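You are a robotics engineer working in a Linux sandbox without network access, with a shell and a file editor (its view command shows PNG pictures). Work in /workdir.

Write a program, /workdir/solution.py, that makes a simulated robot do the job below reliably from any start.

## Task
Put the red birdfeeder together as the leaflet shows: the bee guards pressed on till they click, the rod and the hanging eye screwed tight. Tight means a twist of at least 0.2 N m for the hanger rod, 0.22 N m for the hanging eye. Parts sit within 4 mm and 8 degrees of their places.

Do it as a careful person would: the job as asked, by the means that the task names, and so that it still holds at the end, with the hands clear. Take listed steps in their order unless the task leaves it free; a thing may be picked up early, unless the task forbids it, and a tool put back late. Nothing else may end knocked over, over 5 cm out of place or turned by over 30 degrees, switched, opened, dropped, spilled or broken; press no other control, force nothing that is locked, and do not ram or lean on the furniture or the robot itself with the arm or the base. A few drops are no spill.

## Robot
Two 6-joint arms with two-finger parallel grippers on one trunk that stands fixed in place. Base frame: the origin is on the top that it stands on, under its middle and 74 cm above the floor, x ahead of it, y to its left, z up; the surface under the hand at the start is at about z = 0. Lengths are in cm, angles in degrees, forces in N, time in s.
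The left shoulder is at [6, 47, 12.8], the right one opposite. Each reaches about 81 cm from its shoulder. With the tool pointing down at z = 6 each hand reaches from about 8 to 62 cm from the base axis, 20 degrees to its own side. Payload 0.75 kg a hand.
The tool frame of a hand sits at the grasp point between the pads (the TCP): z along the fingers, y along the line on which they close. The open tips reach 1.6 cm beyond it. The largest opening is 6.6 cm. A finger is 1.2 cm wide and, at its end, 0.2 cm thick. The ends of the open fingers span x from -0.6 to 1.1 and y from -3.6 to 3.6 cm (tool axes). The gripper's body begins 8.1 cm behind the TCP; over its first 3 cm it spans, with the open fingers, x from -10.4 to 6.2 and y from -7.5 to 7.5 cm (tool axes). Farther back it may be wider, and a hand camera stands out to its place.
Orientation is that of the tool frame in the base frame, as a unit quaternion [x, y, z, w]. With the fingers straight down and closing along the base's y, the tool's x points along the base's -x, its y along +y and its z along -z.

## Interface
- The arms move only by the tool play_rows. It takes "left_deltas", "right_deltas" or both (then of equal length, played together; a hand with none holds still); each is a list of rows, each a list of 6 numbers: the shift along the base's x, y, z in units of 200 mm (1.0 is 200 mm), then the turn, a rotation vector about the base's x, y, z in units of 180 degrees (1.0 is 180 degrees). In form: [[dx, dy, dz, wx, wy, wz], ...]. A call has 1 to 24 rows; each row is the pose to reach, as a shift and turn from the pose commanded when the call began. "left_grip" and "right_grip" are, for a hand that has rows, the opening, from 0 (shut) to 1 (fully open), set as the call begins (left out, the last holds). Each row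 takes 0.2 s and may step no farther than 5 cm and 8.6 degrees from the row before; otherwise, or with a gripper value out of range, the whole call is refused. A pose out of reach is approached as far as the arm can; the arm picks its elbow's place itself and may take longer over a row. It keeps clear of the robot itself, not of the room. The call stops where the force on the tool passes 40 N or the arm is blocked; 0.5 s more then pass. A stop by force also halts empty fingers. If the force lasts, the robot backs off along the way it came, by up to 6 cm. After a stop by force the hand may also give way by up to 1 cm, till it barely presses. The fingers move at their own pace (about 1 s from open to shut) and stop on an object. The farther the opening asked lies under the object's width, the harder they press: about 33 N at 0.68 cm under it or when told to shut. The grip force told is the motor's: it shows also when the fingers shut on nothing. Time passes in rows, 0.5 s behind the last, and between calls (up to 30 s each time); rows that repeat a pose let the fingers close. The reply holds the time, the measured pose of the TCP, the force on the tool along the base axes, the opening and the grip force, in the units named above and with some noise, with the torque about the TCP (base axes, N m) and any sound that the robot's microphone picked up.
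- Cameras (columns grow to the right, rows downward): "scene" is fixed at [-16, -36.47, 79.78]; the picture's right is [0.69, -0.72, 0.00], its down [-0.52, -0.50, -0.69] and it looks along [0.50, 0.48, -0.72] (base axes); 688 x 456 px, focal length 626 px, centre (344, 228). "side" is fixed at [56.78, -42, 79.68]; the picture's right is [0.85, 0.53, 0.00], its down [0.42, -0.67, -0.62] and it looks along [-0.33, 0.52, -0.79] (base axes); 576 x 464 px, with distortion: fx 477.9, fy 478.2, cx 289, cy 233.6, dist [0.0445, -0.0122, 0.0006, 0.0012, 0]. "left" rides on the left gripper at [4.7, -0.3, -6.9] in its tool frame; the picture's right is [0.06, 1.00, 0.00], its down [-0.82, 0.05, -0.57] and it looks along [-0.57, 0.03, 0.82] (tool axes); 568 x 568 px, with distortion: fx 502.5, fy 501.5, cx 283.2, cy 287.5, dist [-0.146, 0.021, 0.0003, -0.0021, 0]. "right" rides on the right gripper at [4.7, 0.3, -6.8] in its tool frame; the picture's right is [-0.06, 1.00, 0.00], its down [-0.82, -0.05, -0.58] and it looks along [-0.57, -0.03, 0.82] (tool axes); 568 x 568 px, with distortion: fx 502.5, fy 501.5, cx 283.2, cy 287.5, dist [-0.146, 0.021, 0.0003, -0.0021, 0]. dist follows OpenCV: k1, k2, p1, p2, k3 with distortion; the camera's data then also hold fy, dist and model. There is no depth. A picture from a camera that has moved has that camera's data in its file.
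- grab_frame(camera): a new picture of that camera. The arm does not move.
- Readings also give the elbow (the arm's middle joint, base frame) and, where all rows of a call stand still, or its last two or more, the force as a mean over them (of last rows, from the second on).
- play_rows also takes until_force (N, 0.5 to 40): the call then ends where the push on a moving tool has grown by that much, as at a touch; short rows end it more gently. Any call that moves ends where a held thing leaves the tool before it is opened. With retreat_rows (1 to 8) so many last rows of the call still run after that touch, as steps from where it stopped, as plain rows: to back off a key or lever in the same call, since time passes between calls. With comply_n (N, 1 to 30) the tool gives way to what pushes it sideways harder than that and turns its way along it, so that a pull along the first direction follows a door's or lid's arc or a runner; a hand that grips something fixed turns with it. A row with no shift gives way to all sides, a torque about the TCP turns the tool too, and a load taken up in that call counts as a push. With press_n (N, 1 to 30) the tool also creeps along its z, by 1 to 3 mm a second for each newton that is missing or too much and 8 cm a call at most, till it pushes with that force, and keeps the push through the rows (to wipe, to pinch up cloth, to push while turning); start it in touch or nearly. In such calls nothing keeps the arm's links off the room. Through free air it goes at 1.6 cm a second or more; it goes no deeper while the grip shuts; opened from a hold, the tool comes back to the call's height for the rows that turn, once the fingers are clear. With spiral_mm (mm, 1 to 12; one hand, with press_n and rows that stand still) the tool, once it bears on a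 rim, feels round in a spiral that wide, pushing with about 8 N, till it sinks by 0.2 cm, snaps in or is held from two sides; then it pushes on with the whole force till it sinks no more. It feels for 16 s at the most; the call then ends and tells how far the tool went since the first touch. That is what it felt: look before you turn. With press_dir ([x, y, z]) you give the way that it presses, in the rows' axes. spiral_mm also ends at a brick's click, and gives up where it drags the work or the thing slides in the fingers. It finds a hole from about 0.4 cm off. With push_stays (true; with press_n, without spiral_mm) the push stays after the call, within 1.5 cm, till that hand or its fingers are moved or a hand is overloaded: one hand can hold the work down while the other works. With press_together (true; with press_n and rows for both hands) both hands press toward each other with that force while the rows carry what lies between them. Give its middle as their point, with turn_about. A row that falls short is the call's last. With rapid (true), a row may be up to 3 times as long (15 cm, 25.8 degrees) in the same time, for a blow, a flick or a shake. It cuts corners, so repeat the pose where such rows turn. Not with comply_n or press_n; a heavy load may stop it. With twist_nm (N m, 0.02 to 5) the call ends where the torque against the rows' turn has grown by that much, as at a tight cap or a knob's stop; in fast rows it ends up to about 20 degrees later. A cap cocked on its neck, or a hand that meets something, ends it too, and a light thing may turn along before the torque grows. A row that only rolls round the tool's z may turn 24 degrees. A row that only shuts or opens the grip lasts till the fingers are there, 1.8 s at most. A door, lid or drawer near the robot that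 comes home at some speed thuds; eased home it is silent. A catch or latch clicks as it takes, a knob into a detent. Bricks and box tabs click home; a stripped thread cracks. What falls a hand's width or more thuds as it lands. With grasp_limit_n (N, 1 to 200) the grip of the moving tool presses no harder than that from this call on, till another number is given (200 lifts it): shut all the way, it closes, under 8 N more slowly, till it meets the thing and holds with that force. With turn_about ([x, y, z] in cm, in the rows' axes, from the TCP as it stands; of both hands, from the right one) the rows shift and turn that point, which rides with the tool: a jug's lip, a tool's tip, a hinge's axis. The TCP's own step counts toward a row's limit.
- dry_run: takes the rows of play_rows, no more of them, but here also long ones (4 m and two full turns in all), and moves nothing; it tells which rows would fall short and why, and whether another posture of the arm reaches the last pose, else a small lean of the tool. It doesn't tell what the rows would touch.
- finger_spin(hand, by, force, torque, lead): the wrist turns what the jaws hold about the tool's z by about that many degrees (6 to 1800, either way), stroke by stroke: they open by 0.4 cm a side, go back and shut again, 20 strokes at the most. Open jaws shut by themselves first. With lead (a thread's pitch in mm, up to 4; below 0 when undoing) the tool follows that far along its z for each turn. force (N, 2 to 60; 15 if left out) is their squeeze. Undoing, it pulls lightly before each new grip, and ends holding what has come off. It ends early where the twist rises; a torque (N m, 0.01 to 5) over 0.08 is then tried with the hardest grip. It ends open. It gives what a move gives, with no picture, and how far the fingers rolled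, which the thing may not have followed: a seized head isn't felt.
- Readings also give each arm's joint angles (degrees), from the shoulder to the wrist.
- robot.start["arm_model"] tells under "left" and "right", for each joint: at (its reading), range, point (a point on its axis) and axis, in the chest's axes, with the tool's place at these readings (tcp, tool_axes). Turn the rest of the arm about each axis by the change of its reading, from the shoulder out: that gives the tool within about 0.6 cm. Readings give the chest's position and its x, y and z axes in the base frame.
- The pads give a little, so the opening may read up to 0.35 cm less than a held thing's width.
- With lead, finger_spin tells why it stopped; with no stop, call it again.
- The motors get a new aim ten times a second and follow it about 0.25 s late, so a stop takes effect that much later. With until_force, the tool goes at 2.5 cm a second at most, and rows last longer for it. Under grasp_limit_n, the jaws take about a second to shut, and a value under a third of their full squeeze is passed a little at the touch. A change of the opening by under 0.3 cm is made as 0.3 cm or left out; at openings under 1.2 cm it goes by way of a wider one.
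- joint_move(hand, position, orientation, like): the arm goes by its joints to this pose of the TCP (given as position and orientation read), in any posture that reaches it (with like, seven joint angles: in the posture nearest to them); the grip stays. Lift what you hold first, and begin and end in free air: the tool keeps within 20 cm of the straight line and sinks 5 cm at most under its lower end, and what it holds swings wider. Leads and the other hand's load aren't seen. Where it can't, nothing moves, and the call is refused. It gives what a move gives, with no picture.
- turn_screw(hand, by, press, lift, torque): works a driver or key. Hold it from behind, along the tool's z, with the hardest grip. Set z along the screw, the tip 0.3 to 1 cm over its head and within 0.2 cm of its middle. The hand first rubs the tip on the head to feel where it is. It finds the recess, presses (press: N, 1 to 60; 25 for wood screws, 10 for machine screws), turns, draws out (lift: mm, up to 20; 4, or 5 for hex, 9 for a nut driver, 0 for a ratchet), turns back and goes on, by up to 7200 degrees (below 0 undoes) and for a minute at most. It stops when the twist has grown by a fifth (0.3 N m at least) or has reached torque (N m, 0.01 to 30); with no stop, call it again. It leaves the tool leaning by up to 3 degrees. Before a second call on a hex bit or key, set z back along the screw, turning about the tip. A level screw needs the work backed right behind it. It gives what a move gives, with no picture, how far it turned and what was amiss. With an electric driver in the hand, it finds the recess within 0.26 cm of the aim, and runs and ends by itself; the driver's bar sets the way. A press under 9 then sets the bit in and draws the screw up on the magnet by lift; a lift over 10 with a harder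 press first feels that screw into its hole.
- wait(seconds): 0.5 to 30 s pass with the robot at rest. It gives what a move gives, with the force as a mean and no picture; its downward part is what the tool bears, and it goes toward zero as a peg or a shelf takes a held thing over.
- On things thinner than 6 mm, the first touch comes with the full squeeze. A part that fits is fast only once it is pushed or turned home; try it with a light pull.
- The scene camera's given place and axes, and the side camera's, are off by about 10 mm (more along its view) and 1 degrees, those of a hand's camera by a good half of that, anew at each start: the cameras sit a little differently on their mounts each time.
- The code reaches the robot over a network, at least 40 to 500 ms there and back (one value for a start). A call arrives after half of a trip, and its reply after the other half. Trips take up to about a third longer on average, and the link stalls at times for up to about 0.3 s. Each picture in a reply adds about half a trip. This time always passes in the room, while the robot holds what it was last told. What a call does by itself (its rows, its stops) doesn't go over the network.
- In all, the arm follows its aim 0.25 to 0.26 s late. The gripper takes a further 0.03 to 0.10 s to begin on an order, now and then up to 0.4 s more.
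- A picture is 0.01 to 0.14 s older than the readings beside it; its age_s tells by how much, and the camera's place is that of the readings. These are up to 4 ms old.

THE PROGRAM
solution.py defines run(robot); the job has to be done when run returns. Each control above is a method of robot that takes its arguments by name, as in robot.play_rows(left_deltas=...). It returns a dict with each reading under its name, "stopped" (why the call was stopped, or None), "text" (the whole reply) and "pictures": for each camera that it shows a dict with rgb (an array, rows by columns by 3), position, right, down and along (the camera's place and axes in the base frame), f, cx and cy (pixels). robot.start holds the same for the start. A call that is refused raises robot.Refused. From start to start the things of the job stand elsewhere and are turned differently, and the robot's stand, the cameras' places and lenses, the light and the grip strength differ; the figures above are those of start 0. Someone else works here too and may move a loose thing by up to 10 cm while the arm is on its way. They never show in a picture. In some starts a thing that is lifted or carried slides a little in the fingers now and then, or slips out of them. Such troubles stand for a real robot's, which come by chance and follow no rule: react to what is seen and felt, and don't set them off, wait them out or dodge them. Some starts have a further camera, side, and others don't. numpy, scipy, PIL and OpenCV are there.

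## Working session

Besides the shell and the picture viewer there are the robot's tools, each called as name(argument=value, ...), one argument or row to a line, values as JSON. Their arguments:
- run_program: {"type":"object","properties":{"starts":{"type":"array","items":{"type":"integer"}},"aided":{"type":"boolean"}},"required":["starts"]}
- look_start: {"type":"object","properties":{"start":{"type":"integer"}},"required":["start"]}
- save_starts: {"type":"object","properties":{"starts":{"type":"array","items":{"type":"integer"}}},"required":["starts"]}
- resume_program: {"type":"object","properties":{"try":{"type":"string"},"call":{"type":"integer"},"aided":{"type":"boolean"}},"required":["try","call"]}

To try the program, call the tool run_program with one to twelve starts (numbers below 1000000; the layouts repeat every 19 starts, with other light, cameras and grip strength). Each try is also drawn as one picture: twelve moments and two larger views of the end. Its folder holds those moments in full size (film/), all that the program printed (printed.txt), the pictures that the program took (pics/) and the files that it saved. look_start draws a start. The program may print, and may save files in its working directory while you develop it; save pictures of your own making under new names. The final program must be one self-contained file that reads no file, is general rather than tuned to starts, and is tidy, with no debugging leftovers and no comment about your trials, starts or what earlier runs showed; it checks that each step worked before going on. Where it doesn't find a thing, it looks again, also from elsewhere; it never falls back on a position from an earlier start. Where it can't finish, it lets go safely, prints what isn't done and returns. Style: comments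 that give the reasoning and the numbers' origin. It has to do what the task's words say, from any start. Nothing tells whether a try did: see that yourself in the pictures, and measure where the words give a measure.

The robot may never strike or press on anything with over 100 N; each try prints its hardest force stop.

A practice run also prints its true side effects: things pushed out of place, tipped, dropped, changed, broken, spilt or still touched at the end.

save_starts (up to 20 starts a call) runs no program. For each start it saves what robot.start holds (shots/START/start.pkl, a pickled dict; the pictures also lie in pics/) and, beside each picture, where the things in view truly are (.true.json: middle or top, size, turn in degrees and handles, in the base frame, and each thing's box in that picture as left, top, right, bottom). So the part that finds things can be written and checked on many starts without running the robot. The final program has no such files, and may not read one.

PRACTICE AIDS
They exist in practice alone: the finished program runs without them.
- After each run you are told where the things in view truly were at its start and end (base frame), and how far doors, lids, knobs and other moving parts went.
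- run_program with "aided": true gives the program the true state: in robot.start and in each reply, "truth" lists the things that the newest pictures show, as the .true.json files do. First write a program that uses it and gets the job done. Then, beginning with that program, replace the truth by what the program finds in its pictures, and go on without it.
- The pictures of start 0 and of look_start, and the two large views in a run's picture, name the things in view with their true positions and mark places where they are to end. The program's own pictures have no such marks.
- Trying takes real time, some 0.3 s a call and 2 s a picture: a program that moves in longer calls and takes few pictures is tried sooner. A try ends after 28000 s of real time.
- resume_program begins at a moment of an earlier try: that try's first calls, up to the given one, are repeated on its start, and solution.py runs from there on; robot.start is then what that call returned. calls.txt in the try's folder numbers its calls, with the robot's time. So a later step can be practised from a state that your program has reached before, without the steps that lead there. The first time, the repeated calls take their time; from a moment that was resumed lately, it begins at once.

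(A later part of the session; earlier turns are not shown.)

```bash
cd /workdir && wc -l src/* && cat build.sh
```

```text
   62 src/10_head.py
  314 src/20_arm.py
   73 src/30_shot.py
  220 src/40_find.py
   81 src/50_calibrate.py
  139 src/60_room.py
  230 src/70_hands.py
  401 src/80_job.py
 1520 total
#!/bin/bash
# ./build.sh            -> final program
# ./build.sh dev [STOP] -> with logging (stop before step STOP)
# ./build.sh resume RUNDIR STEP [STOP] -> with logging, resuming at a step's saved state (prints the call to resume from)
cd /workdir
if [ -z "$1" ]; then cat src/*.py | grep -v DBG > solution.py
else cat src/*.py dev/trace.py > solution.py
  if [ "$1" = dev ] && [ -n "$2" ]; then echo "STOP = $2" >> solution.py; fi
  if [ "$1" = resume ]; then python3 - "$2" "$3" "$4" >> solution.py <<'P'
import sys,glob,base64,zlib
d,step,stop=sys.argv[1:]
f=glob.glob(f'runs/{d}/state_{int(step):02d}_*.z')[0]; call=int(f[:-2].split('_')[-1])
print('RESUME = (%d, %d, %r, %r)'%(int(step),call,base64.b64encode(open(f,'rb').read()),base64.b64encode(zlib.compress(open(f'runs/{d}/start.pkl','rb').read()))))
if stop: print('STOP =',stop)
print('resume from call',call,file=sys.stderr)
P
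  fi
fi
[ -n "$1" ] && echo "$EXTRA" >> solution.py
python3 -m py_compile solution.py
```

```bash
cd /workdir && cat src/10_head.py src/20_arm.py src/30_shot.py
```

```text
from dataclasses import dataclass, replace

import cv2
import numpy as np
from scipy.spatial.transform import Rotation

UP = np.array([0.0, 0.0, 1.0])


class Trouble(Exception):
    """A step that didn't work and that the caller may try again."""


def unit(v):
    return v / np.linalg.norm(v, axis=-1, keepdims=True)


def turn(vector):
    """Rotation matrix of a rotation vector in degrees."""
    return cv2.Rodrigues(np.radians(np.asarray(vector, float)))[0]


def turn_of(matrix):
    """Rotation vector in degrees of a rotation matrix."""
    return Rotation.from_matrix(matrix).as_rotvec(degrees=True)


def heading(degrees):
    return np.array([np.cos(np.radians(degrees)), np.sin(np.radians(degrees)), 0.0])


def bearing(v):
    return float(np.degrees(np.arctan2(v[1], v[0])))


def wrap(degrees, period=360.0):
    return (degrees + period / 2) % period - period / 2


def ramp(value, low, high):
    return np.clip((value - low) / (high - low), 0, 1)


def at_height(p, z):
    return np.array([p[0], p[1], z], float)


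def apart(a, b):
    """Distance as seen from above."""
    return float(np.hypot(a[0] - b[0], a[1] - b[1]))


def least(costs):
    """The index of the lowest cost."""
    return np.unravel_index(np.argmin(costs), np.shape(costs))


def tool_axes(yaw, lean=0.0):
    """Fingers down and the camera looking toward yaw; lean swings the tips that way."""
    return turn([0, 0, yaw]) @ turn([0, 180 - lean, 0])


# ------------------------------------------------------------------ the arms

MOVING = [0, 1, 3, 4, 5, 6]      # the third of the seven readings is no joint here
# Half the angle by which each joint trails its command through friction, in
# degrees, measured by moving to and fro in small steps.
SLACK = np.array([0.27, 0.52, 0.44, 0.12, 0.10, 0.20])
# N m for each degree that a joint is commanded beyond its place, measured by pressing.
STIFFNESS = np.array([2.0, 4.3, 4.3, 1.3, 1.6, 1.3])
# The most that is asked between shoulder and wrist, in cm; the straight arm has 60.6.
STRETCH = 59.3
# What the readings don't know of an arm, and how large each error tends to be: the zero of the
# six joints and the tilt of its foot (degrees), the place of its foot (cm), and the place (cm)
# and turn (degrees) of the camera on its mount.
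LIKELY = np.array([1.5, 0.5, 0.5, 3, 1.5, 4] + [0.3] * 5 + [0.6] * 6)


def camera_of(picture):
    axes = np.c_[picture["right"], picture["down"], picture["along"]]
    return np.array(picture["position"], float), Rotation.from_matrix(axes).as_matrix()


class Arm:
    """One arm: its kinematics, the errors of its readings, and moves in true coordinates."""

    def __init__(self, robot, side):
        self.robot, self.side = robot, side
        model, start = robot.start["arm_model"][side], robot.start
        chest = np.array(start["chest position"])
        self.q0 = np.array(model["at"])[MOVING]
        self.limits = np.array(model["range"])[MOVING]
        self.points = np.array(model["point"])[MOVING] + chest
        self.axes = unit(np.array(model["axis"])[MOVING])
        self.tcp0 = np.array(model["tcp"]) + chest
        self.tool0 = Rotation.from_matrix(np.array(model["tool_axes"]).T).as_matrix()
        self.shoulder = self.points[1]
        self.clockwise = np.sign(self.axes[5] @ self.tool0[:, 2])       # the arms count in mirror image
        self.links = np.linalg.norm(np.diff(np.r_[self.points[[1, 2, 4]], [self.tcp0]], axis=0), axis=1)
        self.errors = np.zeros(len(LIKELY))
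        self.trail = np.zeros(6)        # where each joint's command lies within its slack
        self.sag = np.zeros(6)          # the share of each command that bears the arm's weight
        self.strain = np.zeros(6)       # and the share that makes the present push
        # The part in the hand, its foot in the tool frame, and tool axes with which it stands upright.
        self.load = self.held = self.upright = None
        self.clicks = 0
        self.take(start)
        self.command = self.q.copy()
        c, R = camera_of(start["pictures"][side])
        self.camera = (c - self.read_p) @ self.read_R, self.read_R.T @ R      # in the tool frame, as read

    def take(self, reply):
        """Keep the readings of a reply."""
        side = self.side
        self.read_p = np.array(reply[side + "_position"], float)
        self.read_R = Rotation.from_quat(reply[side + "_orientation"]).as_matrix()
        self.q = np.array(reply[side + "_joint angles"], float)[MOVING]
        self.width = reply[side + "_grip_width"]
        self.force = np.array(reply[side + "_ft_force"], float)
        self.torque = np.array(reply[side + "_ft_torque"], float)
        self.clicks += any(word in reply["text"].partition("heard")[2] for word in ("snap", "click"))

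    def chain(self, q):
        """Tool pose, and a point and the direction of each joint's axis, at angles q."""
        R, t, points, axes = np.eye(3), np.zeros(3), [], []
        for point, axis, angle in zip(self.points, self.axes, q - self.q0):
            points.append(R @ point + t)
            axes.append(R @ axis)
            step = turn(axis * angle)
            t, R = t + R @ (point - step @ point), R @ step
        return R @ self.tcp0 + t, R @ self.tool0, np.array(points), np.array(axes)

    def jacobian(self, q):
        """Tool shift (cm) and turn (degrees) per degree of each joint."""
        p, _, points, axes = self.chain(q)
        return np.vstack([np.radians(np.cross(axes, p - points)).T, axes.T])

    def solve(self, p, R, q):
        """True joint angles near q for a pose, or None where there are none."""
        q = np.array(q, float)
        for _ in range(40):
            p1, R1 = self.chain(q)[:2]
            miss = np.r_[p - p1, turn_of(R @ R1.T)]
            if np.abs(miss).max() < 1e-3:
                return q
            J = self.jacobian(q)
            step = np.linalg.solve(J.T @ J + 1e-5 * np.eye(6), J.T @ miss)
            q += step * min(1.0, 25 / np.abs(step).max())
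        return None

    def wrist(self, p, R):
        """From the shoulder to the wrist."""
        return p - self.links[2] * R[..., 2] - self.shoulder

    def awkward(self, p, R):
        """How hard the arm finds these poses, from 0 to about 1; infinite near a joint's limit."""
        wrist, along = self.wrist(p, R), R[..., 2]
        far, across = np.linalg.norm(wrist, axis=-1), unit(np.cross(UP, wrist))
        dip = np.arccos(np.minimum(far / self.links[:2].sum(), 1))[..., None]
        forearm = np.cos(dip) * unit(wrist) + np.sin(dip) * np.cross(across, unit(wrist))
        hinge = np.cross(forearm, along)
        bend = np.degrees(np.arccos(np.clip((forearm * along).sum(-1), -1, 1)))
        twist = np.degrees(np.arctan2((along * across).sum(-1), (hinge * across).sum(-1)))
        roll = np.degrees(np.arctan2((hinge * R[..., 0]).sum(-1), (hinge * R[..., 1]).sum(-1)))
        fine = (far > 16) & (far < STRETCH) & (bend > 25) & (bend < 118) & (abs(twist) < 110) & (abs(roll) < 155)
        return np.where(fine, (roll / 155) ** 2 + 0.5 * ramp(far, STRETCH - 5, STRETCH), np.inf)

    def within_reach(self, p, R):
        """The pose's place, drawn in toward the shoulder as far as the arm's length asks."""
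        wrist = self.wrist(p, R)
        most = np.sqrt((STRETCH + 0.5) ** 2 - wrist[2] ** 2)
        return p - at_height(wrist, 0) * max(1 - most / np.hypot(*wrist[:2]), 0)

    def corrected(self, joints, p, R, errors):
        """Where a pose that was read with the joints' axes at joints lies under these errors."""
        for point, axis, angle in zip(joints[0][::-1], joints[1][::-1], errors[5::-1]):
            step = turn(axis * angle)
            p, R = point + step @ (p - point), step @ R
        tilt = turn([errors[6], errors[7], 0])
        return self.shoulder + errors[8:11] + tilt @ (p - self.shoulder), tilt @ R

    def pose(self):
        return self.corrected(self.chain(self.q)[2:], self.read_p, self.read_R, self.errors)

    def reckon(self):
        """Make sure of the commanded pose. Rows are relative to it, and a stop moves it untold."""
        p0, R0 = self.chain(self.q)[:2]
        p1, R1 = self.chain(self.command)[:2]
        turned = Rotation.from_matrix(R1 @ R0.T @ self.read_R)
        try:
            self.take(self.robot.joint_move(
                hand=self.side, position=(self.read_p + p1 - p0).tolist(),
                orientation=turned.as_quat().tolist(), like=np.insert(self.q, 2, 0).tolist()))
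        except self.robot.Refused:
            pass

    def play(self, commands, opening=None, **options):
        """Command these joint angles in turn, in as few rows as the rows' limits allow."""
        if opening is not None:
            options[self.side + "_grip"] = float(np.clip(opening / 6.6, 0, 1))
        way = [self.command]
        for q in commands:
            (p0, R0), (p1, R1) = self.chain(way[-1])[:2], self.chain(q)[:2]
            if np.allclose(q[:5], way[-1][:5]):
                size = abs(q[5] - way[-1][5]) / 23.5
            else:
                size = max(np.linalg.norm(p1 - p0) / 4.7, np.linalg.norm(turn_of(R1 @ R0.T)) / 8.3)
            way += list(np.linspace(way[-1], q, int(size) + 2)[1:])
        for first in range(0, len(way) - 1, 24):
            part, lag = np.array(way[first:first + 25]), self.command - self.q
            (p0, R0), *poses = [self.chain(q)[:2] for q in part]
            rows = [np.r_[(p - p0) / 20, turn_of(R @ R0.T) / 180].tolist() for p, R in poses]
            reply = self.robot.play_rows(**{self.side + "_deltas": rows}, **options)
            self.take(reply)
            self.command = part[-1]
            if reply["stopped"] and "until_force" in options:
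                # The command stays on the way, as far along as the tool got.
                fine = np.concatenate([np.linspace(a, b, 30) for a, b in zip(part, part[1:])])
                self.command = fine[np.linalg.norm(fine - self.q - lag, axis=1).argmin()]
            elif reply["stopped"]:
                # Any other stop makes the measured pose the commanded one, which ends any push.
                self.command, self.strain, self.trail = self.q.copy(), np.zeros(6), np.zeros(6)
            if reply["stopped"]:
                break
        return reply

    def go(self, goals, opening=None, **options):
        """Take the joints through these readings, adding the slack wherever one turns back."""
        q, trail, commands = self.q, self.trail, []
        self.sag = self.command - self.strain - self.q - trail * SLACK
        for goal in goals:
            trail = np.clip(trail + (goal - q) / 0.04, -1, 1)
            commands.append(goal + self.sag + trail * SLACK)
            q = goal
        self.trail, self.strain = trail, np.zeros(6)
        return self.play(commands, opening, **options)

    def roll(self, p, R):
        """The tool's yaw against the arm's own direction, which is what the last joint has to give."""
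        return wrap(bearing(-R[:, 0]) - bearing(p - self.shoulder))

    def line(self, start, goal, step=4.2):
        """Poses on the straight line to goal, turning the way round that the wrist allows."""
        (p0, R0), (p1, R1) = start, goal
        roll = self.roll(p1, R1) - self.roll(p0, R0)
        spin = (wrap(roll) if abs(roll) > 345 else roll) + wrap(bearing(p1 - self.shoulder) - bearing(p0 - self.shoulder))
        swing = turn_of(turn([0, 0, -spin]) @ R1 @ R0.T)
        n = int(max(np.linalg.norm(p1 - p0) / step, np.hypot(spin, np.linalg.norm(swing)) / 7.5)) + 1
        return [(p0 + (p1 - p0) * s, turn([0, 0, spin * s]) @ turn(swing * s) @ R0)
                for s in np.arange(1, n + 1) / n]

    def follow(self, path, opening=None, **options):
        """Take the true tool through a list of poses."""
        q = here = self.solve(*self.pose(), self.q + self.errors[:6])
        goals = []
        for p, R in path:
            q = self.solve(p, R, q)
            if q is None or (q - self.errors[:6] < self.limits[:, 0]).any() or (q - self.errors[:6] > self.limits[:, 1]).any():
                raise Trouble("a pose is out of reach")
            goals.append(self.q + q - here)
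        return self.go(goals, opening, **options)

    def move(self, p, R=None, step=4.2, opening=None, **options):
        here = self.pose()
        goal = np.asarray(p, float), here[1] if R is None else R
        return self.follow(self.line(here, goal, step), opening, **options)

    def spot(self, point):
        p, R = self.pose()
        return p + R @ point

    def arc(self, spot):
        """The way a point of the tool goes for each cm that the shoulder lets it sink."""
        _, _, points, axes = self.chain(self.q + self.errors[:6])
        way = np.cross(axes[1], spot - points[1])
        return -way / way[2]

    def wrist_step(self, spot, shift):
        """The turn of the two wrist joints that shifts a spot of the tool so far across."""
        _, _, points, axes = self.chain(self.q + self.errors[:6])
        lever = np.radians(np.cross(axes[3:5], spot - points[3:5]))[:, :2].T
        return np.r_[0, 0, 0, np.linalg.solve(lever, shift[:2]), 0]

    def aim(self, target, point, within):
        """Set a point of the tool where sinking will bring it to target.

        Only the wrist moves: its joints stick least, and 3 mm at the tips are under a degree for them.
        """
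        for _ in range(4):
            spot = self.spot(point)
            miss = target - spot - self.arc((spot + target) / 2) * (spot[2] - target[2])
            if np.linalg.norm(miss) < within:
                break
            change = np.clip(0.8 * self.wrist_step(spot, miss), -2, 2)
            self.go([self.q + np.where(abs(change) < 0.06, 0, change)])

    def wiggle(self, target, point):
        """Work a point that bears on a rim round target, so that it drops in. Twisting to and fro
        uses up the friction, which would otherwise drag the light feeder along."""
        spot, commands = self.spot(point), []
        for k in range(1, 17):
            change = self.wrist_step(spot, target - spot + 0.35 * min(k / 8, (16 - k) / 2, 1) * heading(55 * k))
            change[5] = 7 * np.sin(k * np.pi / 2)
            commands.append(self.command + change)
        self.play(commands)

    def sink(self, point, z):
        """Take a point of the tool to the height z, or down onto what it meets; gives how far above z it ends.

        Only the shoulder moves: one sliding joint gives a clean arc, three give a zigzag. The soft
        arm presses with 9 N for each cm too far, so 1.6 cm at a time need no stop on force.
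        """
        for _ in range(3 + int(abs(self.spot(point)[2] - z) / 1.6)):
            depth, change = min(self.spot(point)[2] - z, 1.6), np.zeros(6)
            change[1] = -depth / self.jacobian(self.q)[2, 1]
            n = int(abs(depth) / 0.5) + 1
            self.go([self.q + change * k / n for k in range(1, n + 1)])
            if abs(self.spot(point)[2] - z) < 0.27 or self.force[2] > 7 and depth > 0:        # friction reads as up to 3 N
                break
        return self.spot(point)[2] - z

    def above(self, target, point, R, height):
        """The pose from which a point of the tool sinks by height onto target, and ends with the axes R."""
        p = target - R @ point
        raised = turn(unit(np.cross(self.wrist(p, R), UP)) * np.degrees(height / apart(target, self.shoulder)))
        return self.shoulder + raised @ (p - self.shoulder), raised @ R

    def approach(self, target, point, R, within, opening=None):
        """Bring a point of the tool 0.5 cm over target, ready to sink. A move alone may land that much too low."""
        self.move(*self.above(target, point, R, 1.1), step=2.0, opening=opening)
        self.sink(point, target[2] + 0.5)
        self.aim(target, point, within)

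    def push(self, force, rows=3, **options):
        """Bear with this force on what the tool rests on, by commanding the soft joints beyond it.

        At rest on something, friction fades from the joints, so their slack is let out too.
        """
        strain = np.degrees(self.jacobian(self.q)[:3]).T @ force / 100 / STIFFNESS
        goal = self.command + strain - self.strain - self.trail * SLACK
        self.strain, self.trail = strain, np.zeros(6)
        return self.play(list(np.linspace(self.command, goal, rows + 1)[1:]) + [goal] * 2, **options)

    def bear(self, force):
        """Push, and make good once or twice what the reading shows to be missing along the push."""
        asked = np.array(force, float)
        for _ in range(3):
            reply = self.push(asked)
            missing = (force + self.force) @ unit(asked)
            if reply["stopped"] or abs(missing) < 2.5:
                break
            asked += missing * unit(asked)
        return reply

    def ease(self):
        """Stop pushing, where the tool has got to."""
        self.strain, self.trail = np.zeros(6), np.zeros(6)
        self.play(np.linspace(self.command, self.q + self.sag, 3)[1:])

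    def spin(self, degrees, step=23.0, **options):
        """Turn the last joint alone, clockwise; any push stays."""
        goal = self.command.copy()
        goal[5] += degrees * self.clockwise
        return self.play(np.linspace(self.command, goal, int(abs(degrees) / step) + 2)[1:], **options)

    def spin_left(self):
        """How far the last joint can still turn clockwise, short of its limit of 175 degrees."""
        return 165 - self.q[5] * self.clockwise

    def grip(self, opening, **options):
        return self.play([self.command], opening, **options)

    def look(self):
        return Shot(self, self.robot.grab_frame(camera=self.side)["pictures"][self.side])


# --------------------------------------------------------------- the pictures

class Shot:
    """A picture from a hand's camera, placed with the arm's present calibration."""

    def __init__(self, arm, picture):
        self.arm = arm
        self.focal = np.array([picture["f"], picture.get("fy", picture["f"])])
        self.middle = np.array([picture["cx"], picture["cy"]], float)
        self.dist = np.array(picture.get("dist", np.zeros(5)), float)
        self.read_c, self.read_R = camera_of(picture)
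        # An arm creeps a little after its move, so the picture holds the freshest reading of the tool.
        arm.read_R = self.read_R @ arm.camera[1].T
        arm.read_p = self.read_c - arm.read_R @ arm.camera[0]
        self.read_tool = arm.read_p, arm.read_R
        self.joints = arm.chain(arm.q)[2:]
        # The table is grey and fills most of the view: dividing by its colour takes out
        # the camera's brightness and cast, and leaves the table at about 1.
        rgb = picture["rgb"].astype(np.float32)
        some = rgb[::4, ::4].reshape(-1, 3)
        grey = some[(some.min(1) > 0.7 * some.max(1)) & (some.max(1) > 80)]
        self.rgb = rgb / (np.median(grey, 0) if len(grey) > 200 else np.float32(150))
        self.tints = {}
        self.place()

    def tint(self, colour):
        if colour not in self.tints:
            self.tints[colour] = tint(self.rgb, colour)
        return self.tints[colour]

    def posed(self, errors):
        """The camera's place and axes under the given errors of its arm."""
        return self.arm.corrected(self.joints, self.read_c + self.read_R @ errors[11:14],
                                  self.read_R @ turn(errors[14:]), errors)

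    def place(self):
        self.c, self.R = self.posed(self.arm.errors)
        self.tool = self.arm.corrected(self.joints, *self.read_tool, self.arm.errors)

    def project(self, points):
        """Pixels of points of the base frame; far outside the picture where there are none."""
        X = (np.asarray(points, float) - self.c) @ self.R
        depth = np.maximum(X[..., 2], 0.1)
        x, y = X[..., 0] / depth, X[..., 1] / depth
        k1, k2, p1, p2, k3 = self.dist
        r = np.minimum(x * x + y * y, 1.3)      # beyond this the lens formula folds back
        gain = 1 + r * (k1 + r * (k2 + r * k3))
        bent = np.stack([x * gain + 2 * p1 * x * y + p2 * (r + 2 * x * x),
                         y * gain + p1 * (r + 2 * y * y) + 2 * p2 * x * y], -1)
        return np.where((r < 1.3)[..., None], bent * self.focal + self.middle, -999.0)

    def rays(self, pixels):
        """Lines of sight in the camera's own axes, with a depth of 1."""
        K = np.array([[self.focal[0], 0, self.middle[0]], [0, self.focal[1], self.middle[1]], [0, 0, 1]])
        flat = cv2.undistortPointsIter(np.array(pixels, float).reshape(-1, 1, 2), K, self.dist,
                                       None, None, (3, 30, 1e-9)).reshape(-1, 2)
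        return np.c_[flat, np.ones(len(flat))]

    def on_level(self, pixels, z):
        sight = self.rays(pixels) @ self.R.T
        return self.c + sight * (z - self.c[2]) / np.minimum(sight[:, 2:], -0.05)

    def read(self, pixels, image=None):
        pixels = np.asarray(pixels, np.float32)
        return cv2.remap(self.rgb if image is None else image, pixels[..., 0], pixels[..., 1],
                         cv2.INTER_LINEAR, borderMode=cv2.BORDER_CONSTANT, borderValue=0)

    def from_above(self, low, high, z, step, image=None):
        """The level z as a map: rows run along x and columns along y."""
        x, y = np.meshgrid(np.arange(low[0], high[0], step), np.arange(low[1], high[1], step), indexing="ij")
        return self.read(self.project(np.stack([x, y, np.full_like(x, z)], -1)), image)
```

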